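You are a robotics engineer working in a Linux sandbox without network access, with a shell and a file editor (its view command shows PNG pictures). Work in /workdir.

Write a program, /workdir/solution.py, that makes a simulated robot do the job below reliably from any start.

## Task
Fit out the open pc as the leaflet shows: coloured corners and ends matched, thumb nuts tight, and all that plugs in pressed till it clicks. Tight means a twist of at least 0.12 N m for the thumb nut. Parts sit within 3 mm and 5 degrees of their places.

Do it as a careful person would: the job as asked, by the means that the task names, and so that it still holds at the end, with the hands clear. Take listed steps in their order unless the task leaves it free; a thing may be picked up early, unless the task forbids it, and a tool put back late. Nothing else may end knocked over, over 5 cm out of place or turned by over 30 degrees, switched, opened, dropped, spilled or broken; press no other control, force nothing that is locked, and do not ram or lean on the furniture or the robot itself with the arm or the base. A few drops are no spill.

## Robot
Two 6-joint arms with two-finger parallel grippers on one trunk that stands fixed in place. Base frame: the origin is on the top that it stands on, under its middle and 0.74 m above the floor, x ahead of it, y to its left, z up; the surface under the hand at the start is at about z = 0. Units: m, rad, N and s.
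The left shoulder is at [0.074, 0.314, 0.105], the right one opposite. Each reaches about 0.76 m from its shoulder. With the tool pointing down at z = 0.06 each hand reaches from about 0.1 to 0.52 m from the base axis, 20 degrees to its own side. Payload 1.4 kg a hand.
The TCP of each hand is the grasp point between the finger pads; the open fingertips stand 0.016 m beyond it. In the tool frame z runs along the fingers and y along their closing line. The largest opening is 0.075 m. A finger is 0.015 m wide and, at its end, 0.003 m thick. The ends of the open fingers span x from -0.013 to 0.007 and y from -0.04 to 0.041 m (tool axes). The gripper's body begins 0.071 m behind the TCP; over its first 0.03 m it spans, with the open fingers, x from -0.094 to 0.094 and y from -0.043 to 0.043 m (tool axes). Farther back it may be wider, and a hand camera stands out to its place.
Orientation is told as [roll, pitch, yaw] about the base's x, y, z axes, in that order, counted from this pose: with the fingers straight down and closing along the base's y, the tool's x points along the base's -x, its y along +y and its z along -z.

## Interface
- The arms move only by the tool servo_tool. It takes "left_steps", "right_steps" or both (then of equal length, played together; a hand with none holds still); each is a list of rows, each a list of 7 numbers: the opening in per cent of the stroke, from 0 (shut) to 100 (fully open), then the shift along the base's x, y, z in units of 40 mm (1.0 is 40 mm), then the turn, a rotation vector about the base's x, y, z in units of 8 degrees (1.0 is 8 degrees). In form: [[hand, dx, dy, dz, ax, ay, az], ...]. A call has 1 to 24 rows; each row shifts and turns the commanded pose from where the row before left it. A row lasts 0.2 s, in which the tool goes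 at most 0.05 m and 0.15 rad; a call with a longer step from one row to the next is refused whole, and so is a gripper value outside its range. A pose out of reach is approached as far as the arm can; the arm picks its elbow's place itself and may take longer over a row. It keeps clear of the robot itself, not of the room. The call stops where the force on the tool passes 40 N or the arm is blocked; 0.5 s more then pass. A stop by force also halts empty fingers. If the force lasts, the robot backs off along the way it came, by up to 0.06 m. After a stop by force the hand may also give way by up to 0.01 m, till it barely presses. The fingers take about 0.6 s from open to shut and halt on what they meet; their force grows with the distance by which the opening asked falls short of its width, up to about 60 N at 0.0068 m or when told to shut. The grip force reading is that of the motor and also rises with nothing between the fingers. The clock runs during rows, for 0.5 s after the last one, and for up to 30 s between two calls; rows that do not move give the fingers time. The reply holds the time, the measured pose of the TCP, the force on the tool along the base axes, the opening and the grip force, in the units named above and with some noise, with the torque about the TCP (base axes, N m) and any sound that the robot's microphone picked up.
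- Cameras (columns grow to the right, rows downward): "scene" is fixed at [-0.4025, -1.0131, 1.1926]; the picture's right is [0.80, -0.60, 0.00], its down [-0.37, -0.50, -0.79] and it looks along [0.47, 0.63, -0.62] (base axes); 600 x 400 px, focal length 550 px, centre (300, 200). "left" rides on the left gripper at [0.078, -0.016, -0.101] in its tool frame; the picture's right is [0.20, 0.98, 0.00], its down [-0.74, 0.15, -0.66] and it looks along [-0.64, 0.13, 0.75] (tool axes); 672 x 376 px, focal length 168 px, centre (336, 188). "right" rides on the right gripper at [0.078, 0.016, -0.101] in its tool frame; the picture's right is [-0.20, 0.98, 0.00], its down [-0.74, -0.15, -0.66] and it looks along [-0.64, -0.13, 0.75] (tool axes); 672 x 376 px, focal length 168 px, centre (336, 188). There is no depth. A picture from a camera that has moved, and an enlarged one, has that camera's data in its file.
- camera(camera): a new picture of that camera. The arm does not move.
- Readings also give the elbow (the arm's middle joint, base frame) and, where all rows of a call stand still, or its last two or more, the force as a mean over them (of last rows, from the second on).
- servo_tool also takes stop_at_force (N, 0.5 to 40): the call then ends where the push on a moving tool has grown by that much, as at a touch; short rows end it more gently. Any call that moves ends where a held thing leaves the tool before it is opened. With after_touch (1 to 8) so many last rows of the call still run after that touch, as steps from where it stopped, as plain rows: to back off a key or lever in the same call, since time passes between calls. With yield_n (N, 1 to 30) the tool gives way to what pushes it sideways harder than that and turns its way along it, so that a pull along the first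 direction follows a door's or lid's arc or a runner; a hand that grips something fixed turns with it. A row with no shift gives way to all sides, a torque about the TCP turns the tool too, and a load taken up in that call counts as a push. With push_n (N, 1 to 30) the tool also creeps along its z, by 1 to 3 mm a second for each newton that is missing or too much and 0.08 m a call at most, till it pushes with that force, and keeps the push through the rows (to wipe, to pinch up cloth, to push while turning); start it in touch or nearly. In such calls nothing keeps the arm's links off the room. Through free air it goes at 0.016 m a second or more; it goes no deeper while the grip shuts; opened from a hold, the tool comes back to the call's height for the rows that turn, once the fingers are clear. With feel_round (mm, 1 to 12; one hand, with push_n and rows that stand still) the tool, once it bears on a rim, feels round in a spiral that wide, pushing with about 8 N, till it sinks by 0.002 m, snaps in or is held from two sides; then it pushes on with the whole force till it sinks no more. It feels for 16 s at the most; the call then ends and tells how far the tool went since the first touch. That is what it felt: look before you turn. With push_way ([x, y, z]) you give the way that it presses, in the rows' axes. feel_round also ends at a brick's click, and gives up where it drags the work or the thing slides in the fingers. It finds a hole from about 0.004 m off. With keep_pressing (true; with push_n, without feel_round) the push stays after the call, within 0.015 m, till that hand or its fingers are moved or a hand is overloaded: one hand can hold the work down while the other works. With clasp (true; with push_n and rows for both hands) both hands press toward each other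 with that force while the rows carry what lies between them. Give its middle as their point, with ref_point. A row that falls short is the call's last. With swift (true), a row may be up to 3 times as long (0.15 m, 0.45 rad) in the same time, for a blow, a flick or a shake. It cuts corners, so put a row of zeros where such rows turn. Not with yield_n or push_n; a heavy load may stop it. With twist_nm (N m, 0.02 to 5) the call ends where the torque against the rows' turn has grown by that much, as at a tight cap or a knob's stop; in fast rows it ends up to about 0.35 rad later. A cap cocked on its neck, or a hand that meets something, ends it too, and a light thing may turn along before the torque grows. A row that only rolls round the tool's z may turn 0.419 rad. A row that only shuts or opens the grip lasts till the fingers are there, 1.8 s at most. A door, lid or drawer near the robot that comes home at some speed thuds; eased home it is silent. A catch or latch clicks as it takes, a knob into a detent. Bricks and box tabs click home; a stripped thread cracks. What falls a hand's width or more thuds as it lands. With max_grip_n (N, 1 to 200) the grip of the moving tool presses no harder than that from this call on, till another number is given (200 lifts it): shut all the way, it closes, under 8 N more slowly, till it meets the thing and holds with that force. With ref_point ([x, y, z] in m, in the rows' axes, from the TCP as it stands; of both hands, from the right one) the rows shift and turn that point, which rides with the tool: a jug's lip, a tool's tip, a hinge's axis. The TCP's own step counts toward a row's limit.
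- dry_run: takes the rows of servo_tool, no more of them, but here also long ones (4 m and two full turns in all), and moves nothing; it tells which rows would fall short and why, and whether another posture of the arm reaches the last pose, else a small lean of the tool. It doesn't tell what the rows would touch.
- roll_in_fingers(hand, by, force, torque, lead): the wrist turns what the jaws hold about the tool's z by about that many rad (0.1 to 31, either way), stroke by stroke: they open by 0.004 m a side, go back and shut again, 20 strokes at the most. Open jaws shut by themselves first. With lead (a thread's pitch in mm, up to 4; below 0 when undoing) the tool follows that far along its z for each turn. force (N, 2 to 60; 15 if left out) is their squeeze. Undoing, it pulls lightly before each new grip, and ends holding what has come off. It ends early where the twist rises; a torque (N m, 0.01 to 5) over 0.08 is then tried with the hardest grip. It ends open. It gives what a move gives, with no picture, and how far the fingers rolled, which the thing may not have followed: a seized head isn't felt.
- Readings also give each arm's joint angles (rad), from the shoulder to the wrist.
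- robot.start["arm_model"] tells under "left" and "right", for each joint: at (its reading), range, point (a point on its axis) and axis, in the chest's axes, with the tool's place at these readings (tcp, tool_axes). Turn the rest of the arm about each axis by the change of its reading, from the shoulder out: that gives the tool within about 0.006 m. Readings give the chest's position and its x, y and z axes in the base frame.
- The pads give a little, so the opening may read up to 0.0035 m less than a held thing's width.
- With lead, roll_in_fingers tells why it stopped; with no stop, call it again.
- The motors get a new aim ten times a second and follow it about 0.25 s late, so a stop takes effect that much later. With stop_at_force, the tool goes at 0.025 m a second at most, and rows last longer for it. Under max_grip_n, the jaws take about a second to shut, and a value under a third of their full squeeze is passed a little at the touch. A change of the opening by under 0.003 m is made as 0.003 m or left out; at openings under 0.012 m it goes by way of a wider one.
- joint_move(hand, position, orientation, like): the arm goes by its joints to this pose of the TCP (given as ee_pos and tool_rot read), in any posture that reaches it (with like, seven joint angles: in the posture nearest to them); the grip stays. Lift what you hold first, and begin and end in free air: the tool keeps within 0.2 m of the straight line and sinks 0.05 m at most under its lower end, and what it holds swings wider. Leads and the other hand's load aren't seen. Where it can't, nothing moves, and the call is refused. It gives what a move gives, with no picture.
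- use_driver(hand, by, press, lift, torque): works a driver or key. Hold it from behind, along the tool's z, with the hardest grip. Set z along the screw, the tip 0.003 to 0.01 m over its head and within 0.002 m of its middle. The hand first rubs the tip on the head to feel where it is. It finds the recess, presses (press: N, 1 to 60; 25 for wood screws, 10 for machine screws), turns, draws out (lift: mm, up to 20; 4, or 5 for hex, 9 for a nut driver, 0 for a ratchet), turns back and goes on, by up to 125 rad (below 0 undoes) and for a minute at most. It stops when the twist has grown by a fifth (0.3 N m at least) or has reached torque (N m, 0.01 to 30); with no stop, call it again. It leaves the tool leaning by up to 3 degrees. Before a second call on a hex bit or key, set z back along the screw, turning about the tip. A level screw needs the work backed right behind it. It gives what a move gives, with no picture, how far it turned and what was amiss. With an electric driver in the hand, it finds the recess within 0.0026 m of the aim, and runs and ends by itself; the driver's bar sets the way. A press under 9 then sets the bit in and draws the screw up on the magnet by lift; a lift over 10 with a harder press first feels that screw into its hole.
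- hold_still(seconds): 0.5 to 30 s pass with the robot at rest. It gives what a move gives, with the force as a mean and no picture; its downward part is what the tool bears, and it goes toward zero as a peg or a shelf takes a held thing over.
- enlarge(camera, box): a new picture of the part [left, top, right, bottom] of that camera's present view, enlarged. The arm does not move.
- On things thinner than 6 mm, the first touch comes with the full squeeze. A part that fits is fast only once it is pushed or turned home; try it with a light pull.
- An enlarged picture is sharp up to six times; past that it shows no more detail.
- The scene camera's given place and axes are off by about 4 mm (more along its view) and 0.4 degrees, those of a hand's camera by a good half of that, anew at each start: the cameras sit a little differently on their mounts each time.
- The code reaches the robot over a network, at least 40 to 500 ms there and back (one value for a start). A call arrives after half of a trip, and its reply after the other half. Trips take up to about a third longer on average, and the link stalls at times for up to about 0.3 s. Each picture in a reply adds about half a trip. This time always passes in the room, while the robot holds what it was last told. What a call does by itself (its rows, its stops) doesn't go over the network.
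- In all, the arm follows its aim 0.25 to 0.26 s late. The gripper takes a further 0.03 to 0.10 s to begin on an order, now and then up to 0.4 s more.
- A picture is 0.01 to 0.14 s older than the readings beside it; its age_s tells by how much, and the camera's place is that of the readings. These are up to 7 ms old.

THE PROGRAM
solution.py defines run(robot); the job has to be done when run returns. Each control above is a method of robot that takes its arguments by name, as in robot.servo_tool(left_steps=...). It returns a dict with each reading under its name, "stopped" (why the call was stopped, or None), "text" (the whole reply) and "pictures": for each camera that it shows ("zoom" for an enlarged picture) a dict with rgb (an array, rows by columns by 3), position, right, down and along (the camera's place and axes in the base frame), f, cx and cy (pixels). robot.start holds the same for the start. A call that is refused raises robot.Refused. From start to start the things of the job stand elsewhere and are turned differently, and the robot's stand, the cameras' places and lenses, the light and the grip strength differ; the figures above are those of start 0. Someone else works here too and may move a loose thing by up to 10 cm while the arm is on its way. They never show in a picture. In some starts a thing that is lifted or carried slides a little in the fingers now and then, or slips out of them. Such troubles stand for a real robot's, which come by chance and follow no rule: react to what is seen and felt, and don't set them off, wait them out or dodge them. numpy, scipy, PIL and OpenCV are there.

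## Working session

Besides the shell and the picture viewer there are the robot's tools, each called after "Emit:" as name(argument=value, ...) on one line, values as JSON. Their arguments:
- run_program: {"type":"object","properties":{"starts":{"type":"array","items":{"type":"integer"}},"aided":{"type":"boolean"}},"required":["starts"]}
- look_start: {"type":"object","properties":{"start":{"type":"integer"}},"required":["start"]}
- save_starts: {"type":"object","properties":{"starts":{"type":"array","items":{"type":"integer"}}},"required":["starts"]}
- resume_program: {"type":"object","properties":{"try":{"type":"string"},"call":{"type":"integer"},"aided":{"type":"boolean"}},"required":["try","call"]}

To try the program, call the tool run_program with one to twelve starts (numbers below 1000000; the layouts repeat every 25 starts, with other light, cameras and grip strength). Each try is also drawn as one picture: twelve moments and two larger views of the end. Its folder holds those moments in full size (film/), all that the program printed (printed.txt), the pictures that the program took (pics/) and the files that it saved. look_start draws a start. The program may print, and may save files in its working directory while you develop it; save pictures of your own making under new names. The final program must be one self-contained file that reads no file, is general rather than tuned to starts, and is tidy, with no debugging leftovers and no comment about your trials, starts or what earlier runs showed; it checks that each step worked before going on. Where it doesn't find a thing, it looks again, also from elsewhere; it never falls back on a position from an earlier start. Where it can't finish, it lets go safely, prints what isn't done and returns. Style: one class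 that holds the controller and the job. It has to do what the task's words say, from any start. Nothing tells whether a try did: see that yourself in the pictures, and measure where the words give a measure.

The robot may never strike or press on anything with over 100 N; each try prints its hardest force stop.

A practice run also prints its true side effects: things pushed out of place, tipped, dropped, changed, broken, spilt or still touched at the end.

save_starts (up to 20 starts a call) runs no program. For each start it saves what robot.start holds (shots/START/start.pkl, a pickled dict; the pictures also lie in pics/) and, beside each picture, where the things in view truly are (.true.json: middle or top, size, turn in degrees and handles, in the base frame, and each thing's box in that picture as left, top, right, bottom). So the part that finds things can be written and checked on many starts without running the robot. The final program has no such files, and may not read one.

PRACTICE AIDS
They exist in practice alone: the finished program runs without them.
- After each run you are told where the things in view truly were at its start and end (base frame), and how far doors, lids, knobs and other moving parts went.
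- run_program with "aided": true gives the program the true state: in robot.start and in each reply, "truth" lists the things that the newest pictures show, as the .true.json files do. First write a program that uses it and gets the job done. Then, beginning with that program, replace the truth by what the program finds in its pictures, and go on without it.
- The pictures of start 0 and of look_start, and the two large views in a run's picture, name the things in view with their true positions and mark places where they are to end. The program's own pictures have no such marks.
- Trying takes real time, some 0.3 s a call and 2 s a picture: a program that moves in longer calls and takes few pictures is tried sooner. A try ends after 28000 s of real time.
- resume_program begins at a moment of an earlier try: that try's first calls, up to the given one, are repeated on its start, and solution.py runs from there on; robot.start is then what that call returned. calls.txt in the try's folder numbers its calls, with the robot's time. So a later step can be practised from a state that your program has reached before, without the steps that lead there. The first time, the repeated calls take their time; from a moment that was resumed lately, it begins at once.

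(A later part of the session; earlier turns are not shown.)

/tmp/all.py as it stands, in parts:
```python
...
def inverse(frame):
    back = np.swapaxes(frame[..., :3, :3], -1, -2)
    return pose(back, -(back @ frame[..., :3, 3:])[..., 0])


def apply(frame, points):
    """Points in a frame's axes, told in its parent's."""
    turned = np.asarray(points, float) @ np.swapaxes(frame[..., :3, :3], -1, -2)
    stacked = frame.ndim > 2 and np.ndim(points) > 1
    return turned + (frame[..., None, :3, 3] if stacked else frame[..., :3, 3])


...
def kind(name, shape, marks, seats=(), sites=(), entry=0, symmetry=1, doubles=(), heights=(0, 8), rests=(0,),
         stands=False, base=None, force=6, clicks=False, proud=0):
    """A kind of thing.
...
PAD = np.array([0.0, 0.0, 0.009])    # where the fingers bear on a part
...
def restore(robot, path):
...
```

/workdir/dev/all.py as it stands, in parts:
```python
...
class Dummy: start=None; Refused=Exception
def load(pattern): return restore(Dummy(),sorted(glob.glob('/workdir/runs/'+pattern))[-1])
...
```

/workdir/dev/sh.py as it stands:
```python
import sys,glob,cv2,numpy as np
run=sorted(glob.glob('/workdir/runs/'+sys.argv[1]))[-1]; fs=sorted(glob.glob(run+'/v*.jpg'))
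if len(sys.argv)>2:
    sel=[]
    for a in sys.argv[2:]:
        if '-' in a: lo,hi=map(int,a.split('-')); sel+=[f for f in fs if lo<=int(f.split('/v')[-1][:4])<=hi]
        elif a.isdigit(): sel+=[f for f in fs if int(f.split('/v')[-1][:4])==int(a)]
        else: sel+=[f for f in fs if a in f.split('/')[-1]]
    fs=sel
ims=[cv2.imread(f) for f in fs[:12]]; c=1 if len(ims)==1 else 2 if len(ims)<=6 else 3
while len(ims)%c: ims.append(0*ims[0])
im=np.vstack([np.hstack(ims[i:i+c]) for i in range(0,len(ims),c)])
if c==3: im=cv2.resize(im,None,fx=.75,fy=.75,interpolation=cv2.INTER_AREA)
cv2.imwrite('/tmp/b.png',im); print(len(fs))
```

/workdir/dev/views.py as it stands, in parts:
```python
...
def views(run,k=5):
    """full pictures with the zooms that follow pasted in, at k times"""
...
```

```bash
cd /workdir; cat > dev/sec.sh <<'E'
#!/bin/sh
awk -v a="== $2" '/^==/{p=index($0,a)==1} p' /workdir/runs/$1/log.txt
E
chmod +x dev/sec.sh; for s in "5 6.0" "5 6.1" "6 6.0" "6 6.1" "1 6.0"; do set -- $s; echo "## $s"; dev/sec.sh 032_start$1 $2 | grep -E "seen|pressed|seated|Trying" | cut -c1-110 | head -14; done; python3 dev/sh.py 032_start0 1529 1713
```

```text
## 5 6.0
[1632]   seen [-0.1 -0.   0.4  0.2  0.5  4.9] height 4.9
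[1656]   seen [ 0.1 -0.3  0.3  0.1  0.6  4.4] height 4.7
[1680]   seen [ 0.3  0.3  0.2 -0.2  0.2  4.9] height 5.2
[1705]   seen [-0.2 -0.   0.2 -0.2  0.5  4.8] height 4.8
[1729]   seen [-0.3 -0.1  0.2 -0.3  0.9  5.1] height 5.3
[1753]   seen [ 0.2 -0.   0.1 -0.3  0.4  4.3] height 4.3
[1777]   seen [-0.3  0.1  0.2 -0.1  0.7  4.8] height 4.9
[1801]   seen [ 0.2 -0.3  0.1  0.   0.7  4.8] height 5.2
[1825]   seen [-0.2  0.  -0.4  0.2  0.7  3.7] height 3.7
[1829] pressed 22 F [-0.7  0.3 24.4] click
[1835] seated memory module views 2 found 0.54 [-1.2  0.5  0.2 -0.4  0.3  1. ]
## 5 6.1
[1883]   seen [-0.1 -0.   0.4  0.   0.7  5. ] height 5.1
[1907]   seen [-0.3  0.3  0.4 -0.2  0.   4.6] height 4.9
[1931]   seen [-0.1 -0.1  0.3  0.1  0.3  4.2] height 4.3
[1935] pressed 22 F [-1.8  1.6 25.3] click
[1941] seated memory module views 2 found 0.51 [-1.4  0.1  0.4 -0.5  0.2  0.6]
## 6 6.0
[1806]   seen [0.  0.  0.2 0.2 0.6 5.2] height 5.2
[1830]   seen [ 0.  -0.1  0.2  0.2  0.4  4.7] height 4.9
[1854]   seen [-0.2 -0.1  0.2  0.2  0.5  4.2] height 4.4
[1858] pressed 22 F [ 1.9 -0.3 25. ] click
[1864] seated memory module views 2 found 0.56 [-1.3  0.6  0.2  0.1  0.3  0.9]
## 6 6.1
[1917]   seen [-0.2 -0.2  0.4  0.5  0.5  5.2] height 5.4
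[1941]   seen [-0.1 -0.2  0.2  0.5  0.2  5.1] height 5.3
[1965]   seen [0.1 0.2 0.3 0.5 0.1 5.1] height 5.4
[1990]   seen [-0.1 -0.3  0.2  0.3  0.6  4.8] height 5.1
[2014]   seen [-0.4 -0.3  0.3  0.8  0.4  4.2] height 4.5
[2038]   seen [ 0.1 -0.1  0.2  0.3  0.7  4. ] height 4.1
[2062]   seen [0.1 0.2 0.2 0.3 0.3 4.3] height 4.6
[2066] pressed 22 F [-0.9  0.9 26.7] click
[2072] seated memory module views 2 found 0.47 [-1.7  0.2  0.3  0.5 -0.1  0.5]
## 1 6.0
[1870]   seen [-0.  -0.4  0.1  1.2  0.2  3.3] height 3.7
[1894]   seen [-0.2 -0.4  0.2  0.9  0.1  6.1] height 6.6
[1917]   seen [ 0.1 -0.3  0.1  1.   0.2  3.7] height 4.1
[1941]   seen [-0.2 -0.6  0.1  1.3  0.6  4.5] height 5.2
[1966]   seen [-0.4 -0.4  0.1  0.6  0.1  5.3] height 5.8
[1987]   seen [ 0.3 -0.2  0.1  0.4  0.2  5.6] height 5.9
[2016]   seen [-0.2 -0.1  0.1  1.4  0.4  4.9] height 5.1
[2043]   seen [-0.1  0.   0.2 -2.   0.2  3.9] height 3.9
[2059]   seen [ 0.2  0.3  0.1 -2.  -0.1  3.8] height 4.1
[2064] pressed 27 F [ 1.7 -3.8  2.3] silent
[2069] pressed 27 F [ 1.  -5.3  2.4] silent
[2074] pressed 27 F [ 1.1 -2.8  1.5] silent
Trying again: the memory module does not click.
[2128]   seen [ 0.1 -0.6  0.1  0.1  0.2  5.9] height 6.5
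6
```

View /tmp/b.png

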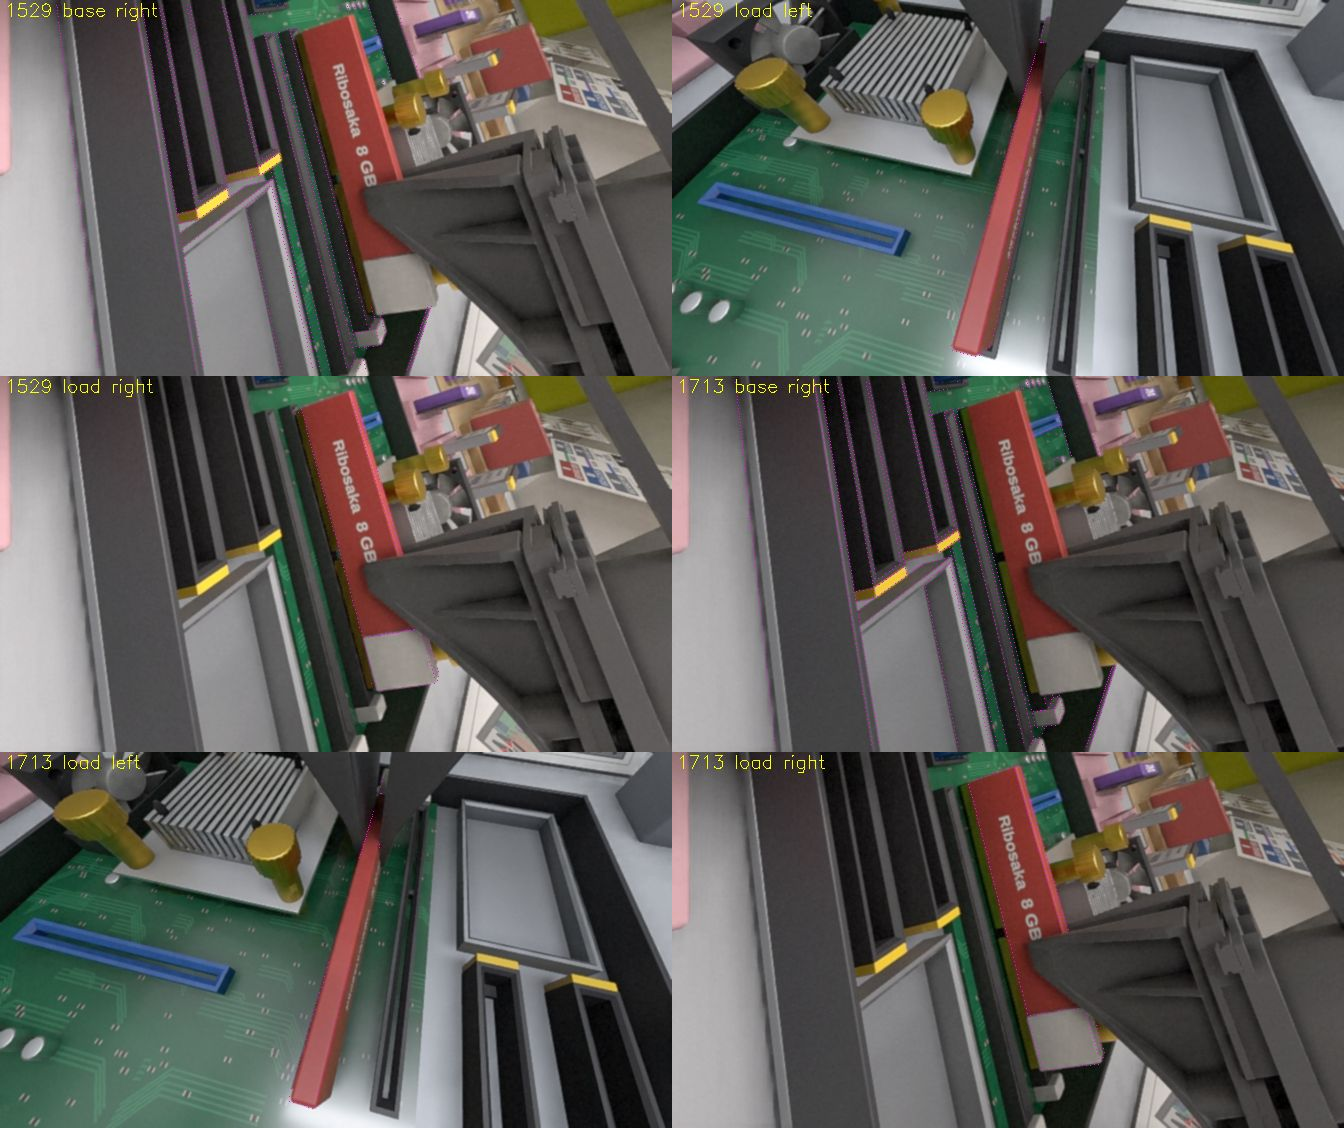

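```bash
cd /workdir; dev/sec.sh 032_start0 6.0 | grep -E "seen|pressed|seated|Trying|STOP" | cut -c1-80 | awk '/seen/{l=$0; n++; next} {if(l)print n, l; l=""; n=0; print}' | tail -n +8 | cut -c1-90 | grep -v STOPPED; cat > /tmp/t.py <<'E'
exec(open('/workdir/dev/all.py').read())
import sys
for pat in sys.argv[1:]:
  for f in sorted(glob.glob('/workdir/runs/'+pat)):
    a=restore(Dummy(),f)
    for arm in a.arms:
        if arm.load: g=inverse(arm.load.pose); print(f[-22:],arm.name,arm.load.part.kind.name,'pad',apply(g,PAD)*1e3,'z',g[:3,2]*100,'q',arm.joints*100, 'F',arm.force)
E
python3 /tmp/t.py '032_start0/state_[12][0-9]*trouble.pkl' | grep memory
```

```text
Trying again: the memory module does not click.
3 [1848]   seen [-0.  -0.1  0.1  1.5  0.1  4.2] height 4.3
[1857] pressed 41 F [ 1.6 -0.7  4.2] silent
[1864] pressed 35 F [ 2.3 -1.   3.6] silent
[1871] pressed 35 F [ 1.3 -0.5  4. ] silent
Trying again: the memory module does not click.
7 [2039]   seen [-0.5 -0.  -0.1  1.3 -0.1  4.1] height 4.1
[2048] pressed 41 F [ 1.6 -1.1  3.1] silent
[2056] pressed 38 F [ 2.5 -1.1  4.3] silent
[2063] pressed 35 F [-0.3 -0.8 35.6] silent
Trying again: the memory module does not click.
4 [2149]   seen [-0.1 -0.2  0.1 -1.6 -0.5  3.9] height 4.1
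[2158] pressed 41 F [ 1.4 -1.6 35.7] silent
[2171] pressed 50 F [ 2.4 -3.2  0.4] silent
Trying again: the left arm was held up: out of reach.
4 [2264]   seen [ 0.2  0.1 -0.  -1.4  2.9  3.4] height 3.6
[2273] pressed 41 F [1.4 0.6 5.7] silent
[2280] pressed 35 F [ 1.6 -1.2  4.9] silent
[2287] pressed 35 F [ 2.8 -0.6  4.2] silent
Trying again: the memory module does not click.
9 [2472]   seen [-0.4 -0.2  0.   2.2 -3.2  0.4] height 0.6
[2481] pressed 41 F [0.6 0.  3.9] silent
[2488] pressed 35 F [0.4 0.7 3.4] silent
[2495] pressed 35 F [-0.6  1.   2.3] silent
Trying again: the memory module does not click.
2 [2600]   seen [-0.2 -0.3  0.3  1.4  0.6  3.4] height 3.8
[2610] pressed 44 F [-0.7  0.1  5.1] silent
[2617] pressed 35 F [-0.1 -0.1  4.7] silent
[2624] pressed 35 F [ 0.5 -1.4  5.3] silent
Trying again: the memory module does not click.
4 [2732]   seen [-0.2 -0.1  1.7  3.2  4.9  2.7] height 2.8
[2742] pressed 44 F [-0.8 -2.4 37.5] silent
[2753] pressed 44 F [0.6 0.6 4.6] silent
[2760] pressed 35 F [0.  0.7 5. ] silent
Trying again: the memory module does not click.
state_1739_trouble.pkl left memory module pad [20.7  0.  24.1] z [  0.4  -8.8 -99.6] q [ 50.6  65.9 125.4 121.  155.   47.5] F [ 0.2 -0.3  4.4]
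state_1872_trouble.pkl left memory module pad [20.4  0.7 24.7] z [ 25.7   0.4 -96.7] q [ 54.3  44.8 155.5  88.7 170.9  50.4] F [-0.8 -0.4  4.3]
state_2065_trouble.pkl left memory module pad [20.4  0.6 24.5] z [ 25.3   0.2 -96.7] q [ 54.2  44.3 156.4  88.5 169.8  49.7] F [-0.5  0.7  5.1]
state_2175_trouble.pkl left memory module pad [20.4  0.7 24.6] z [ 23.1   0.4 -97.3] q [ 53.8 106.3  33.1   6.3 163.4  52.5] F [-4.6  2.4 -1.4]
state_2288_trouble.pkl left memory module pad [20.6  0.1 24.6] z [ 25.6  -6.1 -96.5] q [ 51.2  42.1 160.4  83.1 163.   49.2] F [-0.1  0.2  3.4]
state_2496_trouble.pkl left memory module pad [20.7  0.1 24.8] z [ 28.1  -5.9 -95.8] q [ 53.4  39.9 164.5  77.1 164.6  49.2] F [ 0.  -0.7  1.7]
state_2625_trouble.pkl left memory module pad [-18.6   0.7  24.4] z [ 50.5  -0.9 -86.3] q [ 67.9  12.8 203.   52.2 187.1  58.5] F [-0.9  0.2  4.2]
state_2761_trouble.pkl left memory module pad [-26.2  -2.6  26.5] z [ 44.8  -5.4 -89.3] q [ 65.7  10.  204.4  54.4 178.7  54.1] F [-1.   1.6  5.3]
```

```bash
cd /workdir; ls runs | grep -E "^02[1-5]"; grep -l "memory" runs/02[1-5]*/printed.txt | while read f; do echo $f; grep -iE -A12 "memory" $f | grep -iE "press|click|snap" | tail -3 | cut -c1-150; done; cat >> dev/all.py <<'E'
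def shots(run,lo=0,hi=1e9,name=None):
    f=open(sorted(glob.glob('/workdir/runs/'+run))[-1]+'/views.pk','rb')
    while True:
        try: d=pickle.load(f)
        except EOFError: return
        if d['n']>hi: return
        if d['n']>=lo and (name is None or d['name']==name): yield d
E
cat > /tmp/t.py <<'E'
exec(open('/workdir/dev/all.py').read())
import re
for s in (0,1,4,5,6):
    run='032_start%d'%s
    P=[(int(m[0]),m[1]) for m in re.findall(r'\[(\d+)\] (pressed.*)',open('runs/'+run+'/log.txt').read())]
    L=[(d['n'],d['shape'],inverse(d['frame'])@d['views'][0]['tool'],d['views'][0]['arm']) for d in shots(run,name='load')]
    last=None
    for n,t in P:
        l=[x for x in L if x[0]<=n][-1]
        if l[1] in('memory module','graphics card','disk drive') and (l[0]!=last or 'click' in t): print(s,n,l[1][:4],l[3][0],'pad',apply(l[2],PAD)*1e3,'z',np.int32(l[2][:3,2]*100),t)
        last=l[0]
E
python3 /tmp/t.py | tail -n +9
```

```text
021_start11
022_start11
023_start11
024_start11
025_start11
runs/023_start11/printed.txt
[559] HEARD {'heard': 'snap'}
[559] press 30 [ 1.3  0.4  0.1  0.4  0.1 -3.3] F [-0.5  0.4 25.2] {'heard': 'snap'}
[560] press 35 [ 1.3  1.   0.1 -0.9 -0.1 -6.5] F [-3.   0.  27.3] 
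0 3185 grap l pad [-6.6  1.1 45.9] z [ -2   0 -99] pressed 44 F [-0.5  0.  37. ] silent
0 3609 grap l pad [-6.5  2.7 49.4] z [ -2 -10 -99] pressed 16 F [-1.9 -1.  16.1] click
0 6174 disk l pad [ 1.8  0.4 56.9] z [ -8   0 -99] pressed 16 F [-2.   1.  14.9] click
1 2064 memo l pad [ 1.   0.2 24.7] z [ 70  -1 -70] pressed 27 F [ 1.7 -3.8  2.3] silent
1 2572 memo l pad [-46.4   0.3  23.5] z [ 22   0 -97] pressed 31 F [ 1.  -4.3  2.2] silent
1 2788 memo l pad [-51.8  -0.   23.6] z [ 22   0 -97] pressed 35 F [ 0.7 -2.6  2.8] silent
1 3006 memo r pad [-1.9 -0.1 25.1] z [ -1  -1 -99] pressed 44 F [ 2.6  1.5 35.7] silent
1 3025 memo r pad [-1.9 -0.1 25.1] z [ -1  -1 -99] pressed 38 F [-0.6  1.  31. ] click
1 3229 memo l pad [-19.4  -4.6  30.9] z [ 62   4 -77] pressed 27 F [ 2.1 -5.3  3.2] silent
1 4025 grap l pad [-6.   3.5 42.4] z [  0 -25 -96] pressed 31 F [-1.9  1.4 26. ] click
1 4157 disk r pad [-1.5 -0.5 53.2] z [  0   0 -99] pressed 44 F [-0.6  1.6 36.4] silent
1 4348 disk r pad [-2.3 -0.5 57.1] z [ 55  -1 -83] pressed 31 F [ 5.4  2.6 15. ] click
1 4665 disk r pad [-3.3 -0.2 55.7] z [ -1   0 -99] pressed 44 F [ 1.6 -1.5 36.3] silent
4 2048 memo l pad [18.6  0.  25.7] z [ -3  -4 -99] pressed 44 F [ 1.2 -0.1  0.9] silent
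4 2135 memo l pad [18.6 -0.1 25.6] z [ -5  -5 -99] pressed 41 F [-0.6 -0.4 36.9] silent
4 2352 memo l pad [18.8 -0.  25.5] z [ -5  -4 -99] pressed 41 F [ 1.6  0.2 37.1] silent
4 3544 memo l pad [ 0.   0.3 24.3] z [  0   0 -99] pressed 41 F [ 1.9 -1.   5.2] silent
4 4402 memo l pad [-16.    0.5  19.7] z [ 46   0 -88] pressed 44 F [ 0.7 -2.3 37.5] silent
4 4413 memo l pad [-16.    0.5  19.7] z [ 46   0 -88] pressed 44 F [ 0.  -0.3 37. ] click
4 4723 grap r pad [ -6.2 -19.9  44.5] z [  0  73 -68] pressed 22 F [ 1.5 -0.4  0.7] silent
4 4855 grap r pad [ -5.7 -21.5  42.7] z [  2  70 -70] pressed 16 F [0.2 0.7 0.4] silent
4 4926 grap r pad [ -6.1 -22.4  43.1] z [  1  69 -71] pressed 22 F [ 0.1 -0.9  0.8] silent
4 4930 grap r pad [ -6.1 -22.4  43.1] z [  1  69 -71] pressed 22 F [0.9 1.8 1.4] click
4 4989 disk l pad [-0.5  0.9 52.6] z [  0   0 -99] pressed 16 F [ 1.4 -1.9 15.3] click
5 1829 memo l pad [-1.3 -0.4 28.4] z [ -1  -1 -99] pressed 22 F [-0.7  0.3 24.4] click
5 1935 memo l pad [-0.6 -0.3 21.9] z [  0   0 -99] pressed 22 F [-1.8  1.6 25.3] click
5 2514 grap r pad [ -5.8 -17.6  49.5] z [  0  54 -83] pressed 22 F [-2.2 -3.3 23.2] click
5 2583 disk l pad [-1.5 -0.1 55. ] z [  0  -1 -99] pressed 41 F [ 0.3 -1.3  5. ] silent
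5 2651 disk l pad [-1.3 -0.  55.3] z [  0  -1 -99] pressed 41 F [ 0.2 -0.7  3.9] silent
5 2716 disk l pad [-1.   0.  61.2] z [ -3   0 -99] pressed 8 F [-0.7 -0.2  7.6] click
5 2843 disk l pad [ 2.5 -0.2 54.1] z [ 30   0 -95] pressed 38 F [ 0.8 -0.8  2.2] silent
5 2939 disk l pad [ 1.9 -0.3 54.6] z [ 29  -1 -95] pressed 38 F [-0.3  0.   2.8] silent
5 2995 disk l pad [ 1.8 -0.1 56.4] z [ 29   0 -95] pressed 8 F [-1.1  0.6  7.1] click
6 1858 memo l pad [20.9  0.2 24.3] z [ 26   0 -96] pressed 22 F [ 1.9 -0.3 25. ] click
6 2066 memo l pad [ 0.5  0.2 23.4] z [ 27   0 -96] pressed 22 F [-0.9  0.9 26.7] click
```

```bash
cd /workdir; for s in 1 4; do for k in 6.0 6.1; do echo "# $s $k"; dev/sec.sh 032_start$s $k | grep -E "seen|pressed|seated" | cut -c1-80 | awk '/seen/{l=$0; n++; next} {if(l)printf "\n%s %s", n, l; l=""; n=0; printf " | %s %s %s", $3,$(NF-1),$NF}'; done; done; echo;  dev/sec.sh 032_start4 6.1 | tail -42 | grep -v register | cut -c1-100
```

```text
# 1 6.0

9 [2059]   seen [ 0.2  0.3  0.1 -2.  -0.1  3.8] height 4.1 | 27 2.3] silent | 27 2.4] silent | 27 1.5] silent
15 [2566]   seen [ 2.6 -0.5  0.   1.6  4.6  0.3] height 1.1 | 31 2.2] silent | 27 ] silent | 27 1.4] silent
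10 [2781]   seen [-0.2  0.2  0.   1.2 -0.5  4.7] height 4.9 | 35 2.8] silent | 27 2.8] silent | 27 3.3] silent
2 [2996]   seen [ 0.1 -0.  -0.  -0.3 -0.2  3.7] height 3.7 | 44 35.7] silent | 41 36.2] silent | 38 ] click | memory 0.2 -0.8]# 1 6.1

7 [3224]   seen [-0.7 -2.8 -0.5 -1.2  3.6 -1.1] height 2.2 | 27 3.2] silent | 27 2.3] silent | 27 2.2] silent# 4 6.0

14 [2038]   seen [-0.7 -0.2 -0.1 -1.8 -4.2  0.3] height 0.6 | 44 0.9] silent | 38 1.7] silent | 38 38.3] silent
2 [2126]   seen [-0.5 -0.1 -0.1 -0.8 -3.9  0.3] height 0.5 | 41 36.9] silent | 41 1.3] silent | 38 37.4] silent
8 [2343]   seen [-0.1  0.3  0.3 -1.7  0.9  4.2] height 4.5 | 41 37.1] silent | 38 36.6] silent | 38 36.5] silent# 4 6.1

18 [3535]   seen [ 0.5  0.1  0.1 -1.8  0.   3.9] height 4.0 | 41 5.2] silent | 38 4.9] silent | 38 37.3] silent
33 [4392]   seen [-0.2 -0.2  0.2  1.5  0.   3.8] height 4.1 | 44 37.5] silent | 44 ] click | memory -0.2 0.4]
[4340] load memory module views 2 found 0.44 width 6.1 [-0.8 -2.7  0.   0.9 -0.8 -6.7]
[4344] load memory module views 2 found 0.41 width 6.1 [ 0.2 -0.   0.1 -0.  -0.3 -0. ]
[4361] touch [-0.3 -0.1  0.   0.7 -0.5  3.1] height 3.2
[4363] load memory module views 2 found 0.43 width 6.1 [ 0.1 -0.3 -0.1  0.1  0.1  0.4]
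[4363]   seen [-0.5 -0.4  0.1  1.5 -0.4  4. ] height 4.4
[4377] touch [-0.2 -0.3  0.1  0.7 -0.2  6.5] height 6.9
[4379] load memory module views 2 found 0.44 width 6.1 [-0.   0.1 -0.   0.1 -0.   0.1]
[4379]   seen [-0.1 -0.1  0.2  0.5 -0.1  5.9] height 6.1
[4390] touch [-0.1 -0.2  0.1  0.2 -0.   3.8] height 4.0
[4392] load memory module views 2 found 0.40 width 6.1 [ 0.  -0.  -0.2 -0.   0.1  0. ]
[4392]   seen [-0.2 -0.2  0.2  1.5  0.   3.8] height 4.1
[4394]    press 8 moved [-1.3 -0.4 -0.9] F [-0.7 -1.4  7.2]
[4395]    press 16 moved [-3.3  0.3 -2.8] F [-0.7  1.4 14.2]
[4396]    press 22 moved [-5.1  1.4 -4.6] F [-0.3 -1.4 19.5]
[4397]    press 27 moved [-6.9  2.2 -9.2] F [ 0.  -1.6 21.7]
[4398]    press 31 moved [-7.3  2.2 -9.8] F [-2.8 -0.1 25.6]
[4399]    press 35 moved [ -7.8   2.4 -10.2] F [ 0.4 -0.7 29.7]
[4400]    press 38 moved [ -8.1   2.6 -10.5] F [-0.3 -1.7 31.9]
[4401]    press 41 moved [ -8.5   2.8 -11.2] F [-1.2  0.3 34.3]
[4402]    press 44 moved [ -9.4   3.  -13.5] F [ 0.7 -2.3 37.5]
[4402] pressed 44 F [ 0.7 -2.3 37.5] silent
[4405]    press 8 moved [-1.3 -0.6 -0.8] F [ 0.2 -1.5  7.2]
[4406]    press 16 moved [-3.5  0.  -2.3] F [-0.1  0.4 14. ]
[4407]    press 22 moved [-5.7  0.9 -4.5] F [-0.4 -1.2 19.8]
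[4408]    press 27 moved [-7.3  1.6 -9. ] F [-0.7 -1.  22.4]
[4409]    press 31 moved [-7.7  1.7 -9.5] F [ 1.5 -2.2 26.8]
[4410]    press 35 moved [ -8.2   1.8 -10. ] F [-1.2 -2.1 30.7]
[4411]    press 38 moved [ -8.5   1.9 -10.5] F [-0.2 -1.3 33. ]
[4412]    press 41 moved [ -8.8   2.1 -10.9] F [ 2.6 -0.8 35.4]
[4413]    press 44 moved [ -9.5   1.5 -12.6] F [ 0.  -0.3 37. ]
[4413] pressed 44 F [ 0.  -0.3 37. ] click
[4419] seated memory module views 2 found 0.47 [-1.4 -0.2 -0.2  0.7 -0.2  0.4]
```

```bash
cd /workdir; cat > dev/tab.py <<'E'
import re,sys,glob
rows={}
for f in sorted(glob.glob('/workdir/runs/'+sys.argv[1]+'*/log.txt')):
    s=f.split('start')[1].split('/')[0]
    for sec in open(f).read().split('== ')[1:]:
        name=sec.split('\n')[0][4:].strip()
        seen=re.findall(r'  seen \[(.*?)\] height (\S+)',sec); pr=re.findall(r'pressed (\d+) F \[.*?(\S+) *\] (\w+)',sec); se=re.findall(r'seated.*?found (\S+) \[(.*?)\]',sec)
        if seen: rows.setdefault(name,[]).append('%2s first %s h%s n%d | %s | %s'%(s,' '.join(seen[0][0].split()),seen[0][1],len(seen),'/'.join(pr[-1]) if pr else '', ' '.join(se[-1][1].split()) if se else ''))
for k,v in rows.items():
    if len(sys.argv)<3 or any(a in k for a in sys.argv[2:]): print(k); print('\n'.join(v[:12]))
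E
python3 dev/tab.py 032
```

```text
processor
 0 first -2.5 0.9 -1.2 -0.6 -5.8 -4.6 h-3.5 n1 | 8/7.5/silent | -1.4 -0.1 0.3 -0.5 -0.2 0.2
 1 first -0.7 -0.4 0.3 0.4 0.5 0.4 h0.7 n1 | 8/6.2/silent | -0.7 -1.3 0.3 0. 0.1 0.4
 4 first -0.1 -0.2 -0. 0. -0.2 1.3 h1.4 n4 | 8/11.1/silent | -1.3 -3.1 -2.6 0.8 0.9 -1.
 5 first -0.7 -0.4 -0.3 0.3 -1.1 0.3 h0.7 n1 | 8/7.1/silent | -1.1 -1.1 -0.2 -0.1 0.7 0.5
 6 first -0.1 -0.5 0.2 0.2 -0.1 1. h1.2 n1 | 8/7.6/silent | -1.2 -1.2 0.2 -0.3 -0. 0.4
 8 first -0.6 -0.8 -0.2 0.1 0.4 0.9 h1.4 n1 | 8/6.3/silent | -0.9 -1.6 -0.6 -0.3 0.3 0.6
large heat sink
 0 first -0.1 0.3 -0.1 -0.6 0. 0.9 h1.1 n1 | 16/15.1/silent | -0.2 0.1 -0.2 0.8 -0.8 0.3
 1 first 0.1 0.1 0.2 0.8 -0.1 -0.2 h-0.0 n1 | 8/8.9/silent | 0. -0. 0.5 0.3 -0.4 0.1
 4 first 0.3 0.2 0. -0.7 -0.1 -0.2 h0.1 n1 | 8/10.9/silent | -0.3 0.2 -0.1 0.9 -0.7 1.
 5 first -0.2 -0.2 -0. -0.2 -0. 0.3 h0.6 n1 | 8/8.8/silent | -0. -0.1 -0.4 -0.6 -0.2 0.1
 6 first 0.2 -0.3 -0.1 -0.6 -0.5 0. h0.4 n1 | 8/6.4/silent | 0.1 -0. -0. 0.6 0.7 0.3
 8 first -0.2 0.1 0. -0.8 -1.5 0.1 h0.4 n1 | 8/7./silent | -0.2 0.1 -0. -0.3 0.2 0.1
thumb nut
 0 first -0.2 -1.6 -0.1 -0.3 -0.1 4.6 h4.8 n1 | 8/5.6/silent | -0.7 0.1 0.2 -0. -0.3 -0.3
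 0 first 0.4 0.5 0. -0.5 0.8 5. h5.0 n1 | 8/7.9/silent | -1. 0.7 0.1 -0.2 -0.7 -0.6
 0 first -0.4 -1. -0.2 0.6 -0.4 4.5 h4.6 n1 | 8/8.4/silent | 0.4 0.1 -0.1 1.1 1.7 -1.5
 0 first 0.7 -1. 0. 0.3 -0.2 4.8 h5.0 n1 | 8/6.9/silent | -0.3 -0.4 0. -0.2 -0.2 -0.1
 1 first 0.3 -0.6 0. 0.3 0. 3.7 h3.8 n1 | 8/7./silent | -0.7 0.1 -0.3 0. -0.1 -0.6
 1 first -0. 0.4 0.2 0.7 -0.7 14.6 h14.6 n11 | 8/7./silent | -0.1 0. 0. -0.1 -0.2 0.
 1 first 0.4 1.1 -0.1 -2.8 -0.6 10.5 h10.6 n2 | 8/9./silent | -0. 0.3 -0. -0.1 0.7 0.
 4 first -3.8 0.1 -0. -0.4 0.1 1.8 h2.2 n1 | 8/9.7/silent | 0.3 -1.2 0.4 0.6 0.5 0.7
 4 first -0.3 -0.5 -0.1 -0.3 0.7 5. h5.0 n1 | 8/8.4/silent | -1.2 -0.4 0.3 2.2 -0.4 -1.1
 4 first -0.7 -1. -0.3 0.3 -0.2 4.8 h4.9 n1 | 8/6.5/silent | -0.6 1.4 -0.1 -0.7 0.2 -0.7
 4 first -0.2 0.2 0.2 0.7 -0.6 10.5 h10.6 n5 | 8/8.8/silent | -0.2 -0.2 -0. -0. -0.3 -0.4
 5 first -0.3 0.3 -0. 0.8 -0.3 4.7 h4.8 n1 | 8/9.3/silent | 0.3 0.2 0. 0.1 0.4 -0.3
small heat sink
 0 first 0.2 -0. 0.1 -0.1 -0.4 0.6 h0.7 n1 | 27/24.6/click | 0.2 -0.2 0.1 0.1 0.2 0.3
 1 first 0.1 0. -0.1 0.1 0.4 1.2 h1.3 n1 | 22/20.5/click | 0. -0. -0.2 -0.1 0.1 0.2
 4 first -0.1 0.1 -0. -0.7 -0.5 1.1 h1.2 n1 | 27/25.5/click | -0.3 0.2 -0.3 0.2 0. 0.6
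 5 first -0.1 0.1 -0.2 -0.1 -0.5 1.4 h1.4 n1 | 16/13.4/click | -0.2 0.2 -0.3 -0.1 -0.2 0.2
case fan
 0 first 0.1 0.1 0.3 -0.7 -0.5 0.3 h0.3 n1 | 41/36.1/silent | -0.6 0.3 -0.1 -1.2 -0.6 -0.2
 1 first 0. -0.3 -0. 0.6 0.5 0.3 h0.5 n1 | 38/4.8/silent | 0.3 -0.3 0.3 0.5 0.5 0.4
 4 first -0.5 -0.1 0.2 -0.7 0.1 -0. h0.1 n1 | 41/38./silent | 0.4 -0.1 0.4 0.4 0.5 -0.4
 5 first 0.3 -0.4 -0.1 0.3 -0.5 14.5 h14.7 n2 | 22/2.7/silent | 0.4 0.2 -0.4 0.3 0.1 0.4
 6 first -0.3 0.3 0.1 -0.5 -0.2 15. h15.2 n2 | 27/4.7/silent | -0.6 -0.2 -1.4 0.1 -0.3 0.2
memory module
 0 first -0.1 0.1 0. -0.8 0.7 5.7 h5.7 n41 | 35/5./silent | 
 1 first -0. -0.4 0.1 1.2 0.2 3.3 h3.7 n36 | 38/31./click | 0.7 0.3 0.1 -0.2 0.2 -0.8
 1 first -1.2 -1.3 -0.6 1.8 0.3 2. h3.5 n17 | 27/2.2/silent | 
 4 first 0.7 -0.1 -0.1 -0.4 1.3 5.5 h5.6 n54 | 38/36.5/silent | 
 4 first -0.1 -0.1 0.1 -0.4 -0.1 5.7 h5.8 n51 | 44/37./click | -1.4 -0.2 -0.2 0.7 -0.2 0.4
 5 first -0.1 -0. 0.4 0.2 0.5 4.9 h4.9 n9 | 22/24.4/click | -1.2 0.5 0.2 -0.4 0.3 1.
 5 first -0.1 -0. 0.4 0. 0.7 5. h5.1 n3 | 22/25.3/click | -1.4 0.1 0.4 -0.5 0.2 0.6
 6 first 0. 0. 0.2 0.2 0.6 5.2 h5.2 n3 | 22/25./click | -1.3 0.6 0.2 0.1 0.3 0.9
 6 first -0.2 -0.2 0.4 0.5 0.5 5.2 h5.4 n7 | 22/26.7/click | -1.7 0.2 0.3 0.5 -0.1 0.5
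network card
 0 first -0.1 -0.1 -0.9 0.3 3. 3.8 h3.8 n1 | 22/19.3/click | -2.4 -2. -2.2 -5.6 -0.7 5.
 1 first 0.2 -0.4 -0.1 0.1 0. 8.5 h8.6 n20 | 31/25.2/click | 5.4 -2.8 1.4 1.7 8.5 3.9
 4 first -0.2 -0.6 -0.2 1.4 -0.8 7.7 h7.8 n2 | 35/29.7/click | -0.1 0.1 -0.2 -1.1 -0.1 1.
 5 first 0.3 0.2 -0.1 -0.2 -0.1 7.6 h7.8 n18 | 22/2.3/click | 0.1 0.3 -0.2 -0.9 -0.2 0.5
graphics card
 0 first 1.1 -0.2 -0.7 4.1 0. -5.1 h-3.8 n13 | 16/16.1/click | 
 1 first -0.7 -0.4 -0.9 -1.7 -2.3 2.3 h3.1 n1 | 31/26./click | -0.5 0. -0.2 -1.2 -0.6 0.2
 4 first 0.3 0.2 0.1 -1.7 -0. 3.5 h3.9 n9 | 22/1.4/click | 0.4 -0.4 1.5 -1.1 0.4 0.3
 5 first 0.4 0.3 -0.1 -0.7 0.1 6. h6.6 n1 | 22/23.2/click | -0.3 -0.2 -0.1 -1. -0.9 0.6
disk drive
 0 first -0.2 -0.3 -0.6 -2.2 -0.5 21. h21.3 n80 |  | 
 0 first 0.1 -0.4 -0.3 -4.7 -0.1 21.5 h21.9 n14 | 16/14.9/click | 1. -0.1 -0.5 -0.8 1.5 0.5
 1 first 0.7 0.1 -0.1 -9. 0. -0.1 h0.1 n2 | 31/15./click | -0.4 0. 0.3 -1.3 -2. -1.8
 1 first 0.4 -1.2 0.6 1.8 -3.5 25. h26.1 n8 | 38/36.9/silent | 
 4 first -0.1 -0.2 -0.5 -0.3 0.1 1.3 h1.5 n1 | 16/15.3/click | 0.1 -0. -0.1 -0.6 0.2 0.2
 5 first 0.3 -0. -0.3 -0.5 0. -0.2 h-0.1 n3 | 8/7.6/click | 0.2 0.2 -0. -0.9 0.2 0.1
 5 first -0.3 -0.3 -0. 0.2 0. -0.2 h0.1 n4 | 8/7.1/click | 0.3 -0.4 -0.3 -0.4 0.7 0.3
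power supply
 0 first -0.8 -0.7 -0.2 3.4 -1. 28.3 h29.2 n30 |  | 
 5 first -0.2 0.1 -0. 0.7 -0. -0. h0.2 n1 | 35/1.2/silent | -0.3 0.2 -0.1 0.1 -0.1 -0.2
red cooler fan
 1 first -0.2 -0.2 0. -0.5 0.5 1.5 h1.6 n1 | 27/22.6/click | -0.2 -0.2 0. -0.3 -0.3 0.3
 4 first 0.1 0.1 -0. 0.8 -0.4 8. h8.1 n3 | 22/20.3/click | -0.1 0.7 -0.1 -0.8 -1.2 0.6
 5 first -0. -0.3 0.2 0.9 0.2 4.5 h4.7 n11 | 22/21.2/click | -0.3 0.2 -0.2 0. -0.5 0.3
 6 first 0.1 0.3 -0.1 0.3 -0. 2.3 h2.5 n1 | 22/17.5/click | -0.5 0.2 -0.1 -0.6 0.7 0.5
```

```bash
cd /workdir; dev/sec.sh 032_start0 9.0 | cut -c1-130 | head -24;  dev/sec.sh 032_start0 9.0 | grep "  seen" | cut -c1-70 | sed -n '2,12p'; python3 dev/sh.py 032_start0 3700-3735
```

```text
== 9.0 disk drive
[3682] plan disk drive holds [12, 0] ends [0.3 0.5] cost 0.7 left insert
[3682] plan disk drive holds [12, 0] ends [0.3 0.5] cost 0.7 left insert
[3686] inspect disk drive found 0.71 look 0.49 [ 0.7 -0.4 -0.2 -0.1 -1.2  0.3] at [386.  423.3   8.5]
[3696] load disk drive views 1 found 0.59 width 8.9 [ 0.1  0.4 -0.2  1.9 -0.2  0.4]
[3696] plan disk drive holds [1, 0] ends [0.3 0.5] cost 0.3 left insert
[3701]    register left found 0.25 [0.2 0.1 1.9] [-2.3 -0.7 -0.9]
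[3702]    register right found 0.36 [-0.1 -0.5  1.5] [ 0.1 -0.7 -1.6]
[3702] load disk drive views 2 found 0.54 width 8.9 [-0.8 -0.6  0.5 -0.1 -0.3 -1.4]
[3704]    register left found 0.26 [0.2 0.2 1.8] [ 1.3 -0.3 -0.2]
[3705]    register right found 0.37 [-0.1 -0.5  1.5] [-0.9 -1.2 -1.3]
[3705] load disk drive views 2 found 0.47 width 8.9 [-0.1  0.   0.3  0.1 -0.1  0.2]
[3718] touch [-0.3 -0.3 -0.   1.  -0.3 19.8] height 20.1
[3719]    register left found 0.21 [ 0.2 -0.2  0.7] [-1.1 -0.9  1.6]
[3720]    register right found 0.37 [-0.  -0.5  1.5] [-0.5 -0.7 -1. ]
[3720] load disk drive views 2 found 0.53 width 8.9 [-0.1  0.3 -0.5  0.3  0.3  0.6]
[3720]   seen [-0.2 -0.3 -0.6 -2.2 -0.5 21. ] height 21.3
[3735] touch [-0.1 -0.2 -0.2 -0.3 -0.6 20.3] height 20.5
[3736]    register left found 0.24 [0.2 0.1 1.9] [ 0.8 -0.7  0.9]
[3737]    register right found 0.35 [-0.  -0.4  1.5] [-0.8 -1.1 -0.8]
[3737] load disk drive views 2 found 0.49 width 8.9 [ 0.1 -0.4  0.4  0.1 -0.4 -1.5]
[3737]   seen [-0.3 -0.3  0.6  2.  -0.8 21.1] height 21.4
[3759] touch [-0.3 -0.4 -0.   0.6 -0.4 20.8] height 21.1
[3760]    register left found 0.24 [0.3 0.1 1.7] [ 0.4 -0.6  1. ]
[3737]   seen [-0.3 -0.3  0.6  2.  -0.8 21.1] height 21.4
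[3761]   seen [-0.1 -0.8 -0.3  1.8 -0.4 20.7] height 21.4
[3786]   seen [-1.1 -0.2  0.2 -4.8  1.6 20.4] height 20.7
[3812]   seen [  1.7  -0.3  -1.1 -20.7   0.3  21.2] height 21.6
[3841]   seen [-0.5 -0.2  0.9 22.2 -3.2 21.9] height 22.2
[3874]   seen [-1.1 -0.1  0.3  2.6  2.7 20.7] height 20.9
[3903]   seen [ 1.3  0.  -0.  -4.4 -4.8 22. ] height 22.1
[3932]   seen [-0.6 -0.3 -0.4  1.2 -2.1 21.2] height 21.5
[3964]   seen [ 0.7 -0.1  0.6 -1.4  2.4 22.2] height 22.4
[3996]   seen [ 0.   0.1  0.6 15.9 -0.2 21.4] height 21.5
[4016]   seen [ -0.3  -0.6  -0.7 -16.5  -0.6  21.1] height 21.7
12
```

View /tmp/b.png

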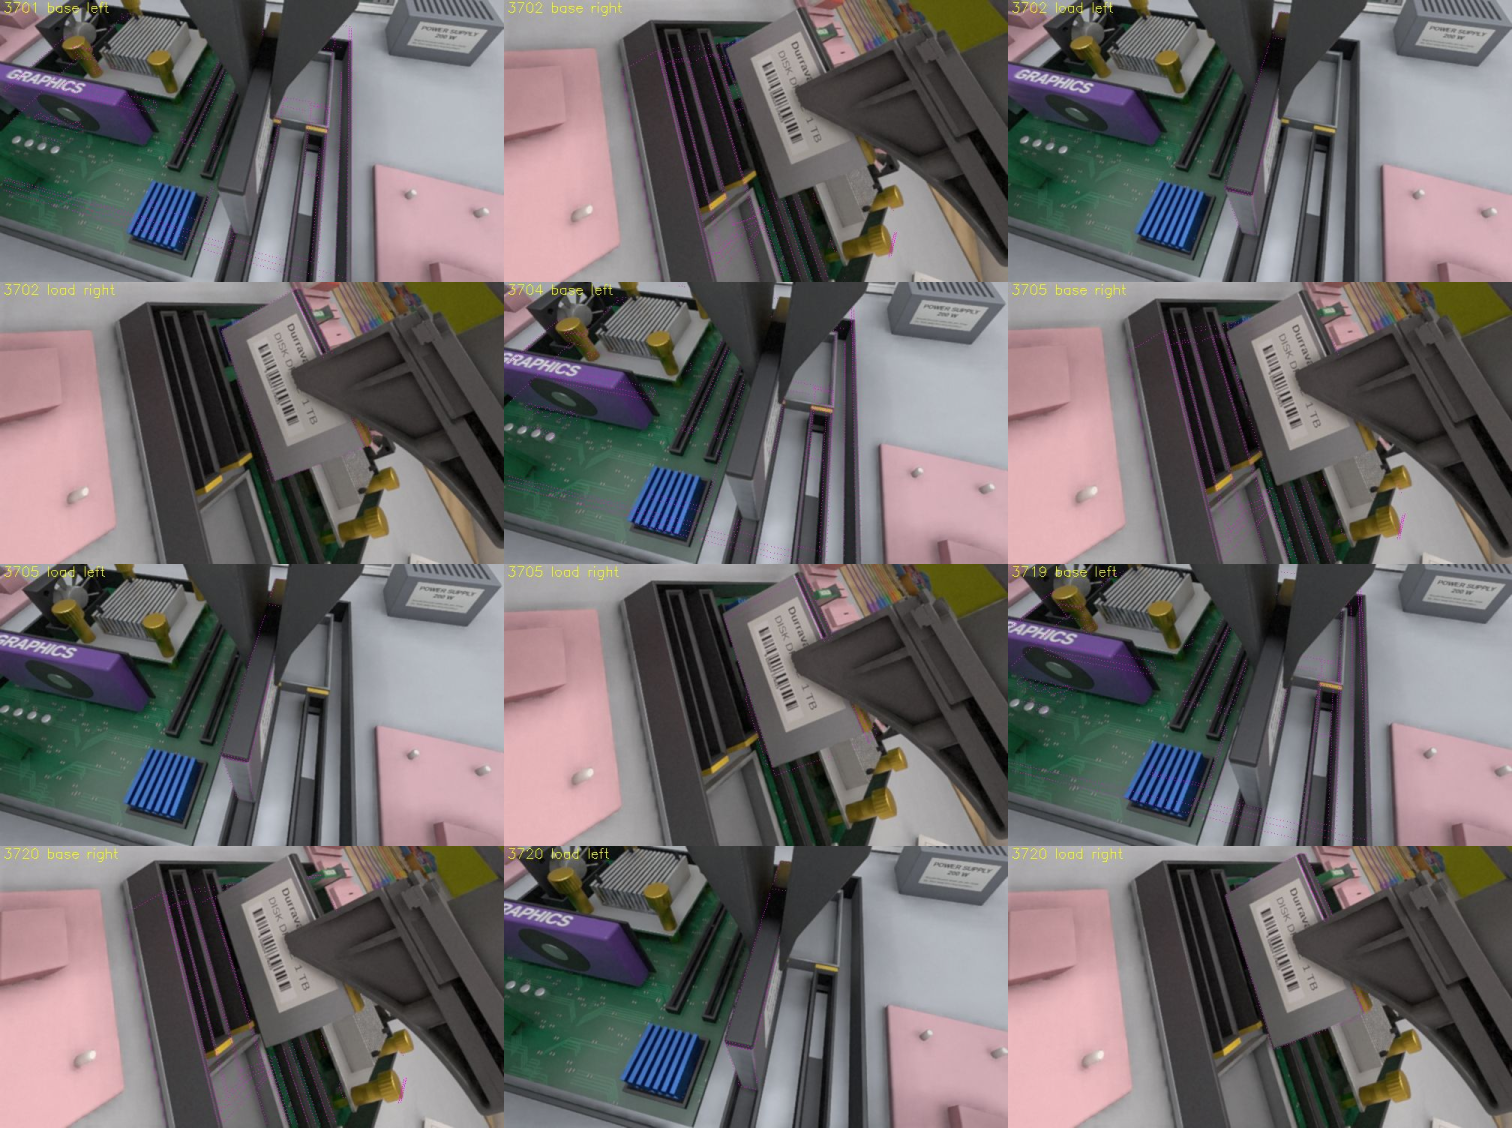

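```bash
cd /workdir; cat > dev/reg.py <<'E'
import re,sys,glob,numpy as np
for f in sorted(glob.glob('/workdir/runs/'+sys.argv[1]+'*/log.txt')):
    out=[];last=None
    for sec in open(f).read().split('== ')[1:]:
        R=re.findall(r'\[(\d+)\] +register (\w+) found (\S+) \[(.*?)\] \[(.*?)\]',sec)
        if R:
            fo=np.array([float(r[2]) for r in R]); sh=np.array([[float(x) for x in r[4].split()] for r in R]); ro=np.array([[float(x) for x in r[3].split()] for r in R])
            out.append('%s f%.2f-%.2f s%.0f r%.1f'%(sec[:3],fo.min(),np.median(fo),np.linalg.norm(sh,axis=1).max(),np.abs(ro[:,2]).max()))
    print(f.split('/')[-2],' | '.join(out))
E
python3 dev/reg.py 032; grep -n "open pc" runs/032_start*/*.txt | cut -c1-100 | head -3; ls runs/032_start0 | grep -v "^v\|^state"; grep -h '"name": "open pc"' -A8 shots/{0,1,6}/pics/*.true.json | tr -d ' \n' | cut -c1-600
```

```text
032_start0 0.0 f0.30-0.35 s2 r0.5 | 1.0 f0.37-0.44 s2 r0.2 | 2.0 f0.33-0.56 s3 r0.6 | 2.1 f0.37-0.49 s2 r0.3 | 2.2 f0.40-0.48 s3 r0.7 | 2.3 f0.39-0.45 s2 r0.4 | 4.0 f0.31-0.41 s2 r0.2 | 5.0 f0.47-0.55 s3 r0.5 | 6.0 f0.19-0.55 s17 r2.9 | 7.0 f0.16-0.26 s28 r3.3 | 8.0 f0.07-0.31 s24 r2.8 | 9.0 f0.21-0.31 s21 r2.9 | 9.1 f0.23-0.32 s21 r2.1 | 10. f0.27-0.37 s20 r2.0
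032_start1 0.0 f0.30-0.33 s3 r0.2 | 1.0 f0.40-0.45 s3 r0.2 | 2.0 f0.34-0.53 s10 r0.7 | 2.1 f0.36-0.42 s3 r1.2 | 2.2 f0.33-0.43 s3 r1.0 | 3.0 f0.30-0.35 s3 r0.8 | 4.0 f0.35-0.40 s2 r0.3 | 5.0 f0.48-0.52 s3 r0.3 | 6.0 f0.31-0.43 s9 r2.6 | 6.1 f0.27-0.42 s11 r2.9 | 7.0 f0.43-0.48 s9 r2.3 | 8.0 f0.24-0.40 s6 r2.3 | 9.0 f0.13-0.34 s16 r2.2 | 9.1 f0.11-0.21 s16 r3.9 | 10. f0.01-0.01 s17 r0.1
032_start4 0.0 f0.33-0.38 s8 r1.0 | 1.0 f0.31-0.36 s3 r0.4 | 2.0 f0.28-0.42 s4 r0.3 | 2.1 f0.36-0.40 s3 r0.7 | 2.2 f0.32-0.44 s2 r0.4 | 2.3 f0.35-0.44 s3 r0.3 | 3.0 f0.25-0.45 s3 r0.7 | 4.0 f0.35-0.37 s2 r0.6 | 5.0 f0.38-0.43 s3 r0.4 | 6.0 f0.33-0.54 s5 r1.2 | 6.1 f0.37-0.49 s7 r1.2 | 7.0 f0.35-0.45 s5 r0.6 | 8.0 f0.25-0.31 s6 r0.6 | 9.0 f0.44-0.45 s6 r0.5
032_start5 0.0 f0.34-0.37 s2 r0.3 | 1.0 f0.33-0.38 s2 r0.3 | 2.0 f0.34-0.46 s2 r0.3 | 2.1 f0.41-0.46 s2 r0.4 | 2.2 f0.45-0.48 s2 r0.2 | 3.0 f0.21-0.35 s5 r0.7 | 4.0 f0.39-0.43 s3 r0.2 | 5.0 f0.39-0.51 s2 r0.2 | 6.0 f0.49-0.52 s4 r1.0 | 6.1 f0.50-0.55 s3 r1.0 | 7.0 f0.34-0.40 s5 r1.1 | 8.0 f0.45-0.52 s4 r0.6 | 9.0 f0.41-0.46 s8 r0.6 | 9.1 f0.28-0.46 s8 r0.8 | 10. f0.17-0.48 s9 r0.5
032_start6 0.0 f0.32-0.41 s1 r0.1 | 1.0 f0.35-0.38 s3 r0.3 | 2.0 f0.40-0.53 s2 r0.3 | 2.1 f0.29-0.47 s4 r0.3 | 2.2 f0.26-0.45 s5 r0.8 | 2.3 f0.44-0.49 s3 r0.5 | 3.0 f0.29-0.36 s5 r0.4 | 5.0 f0.37-0.51 s5 r0.1 | 6.0 f0.40-0.49 s3 r0.4 | 6.1 f0.44-0.49 s5 r0.9 | 9.0 f0.01-0.02 s19 r4.2 | 10. f0.01-0.03 s21 r2.4
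032_start8 0.0 f0.34-0.34 s3 r0.3 | 1.0 f0.35-0.46 s1 r0.6 | 2.0 f0.39-0.46 s4 r0.6 | 2.1 f0.32-0.41 s6 r0.3 | 2.2 f0.34-0.44 s5 r1.0 | 2.3 f0.41-0.45 s4 r1.2
calls.txt
film
film.png
log.txt
map.png
pics
printed.txt
solution.py
```

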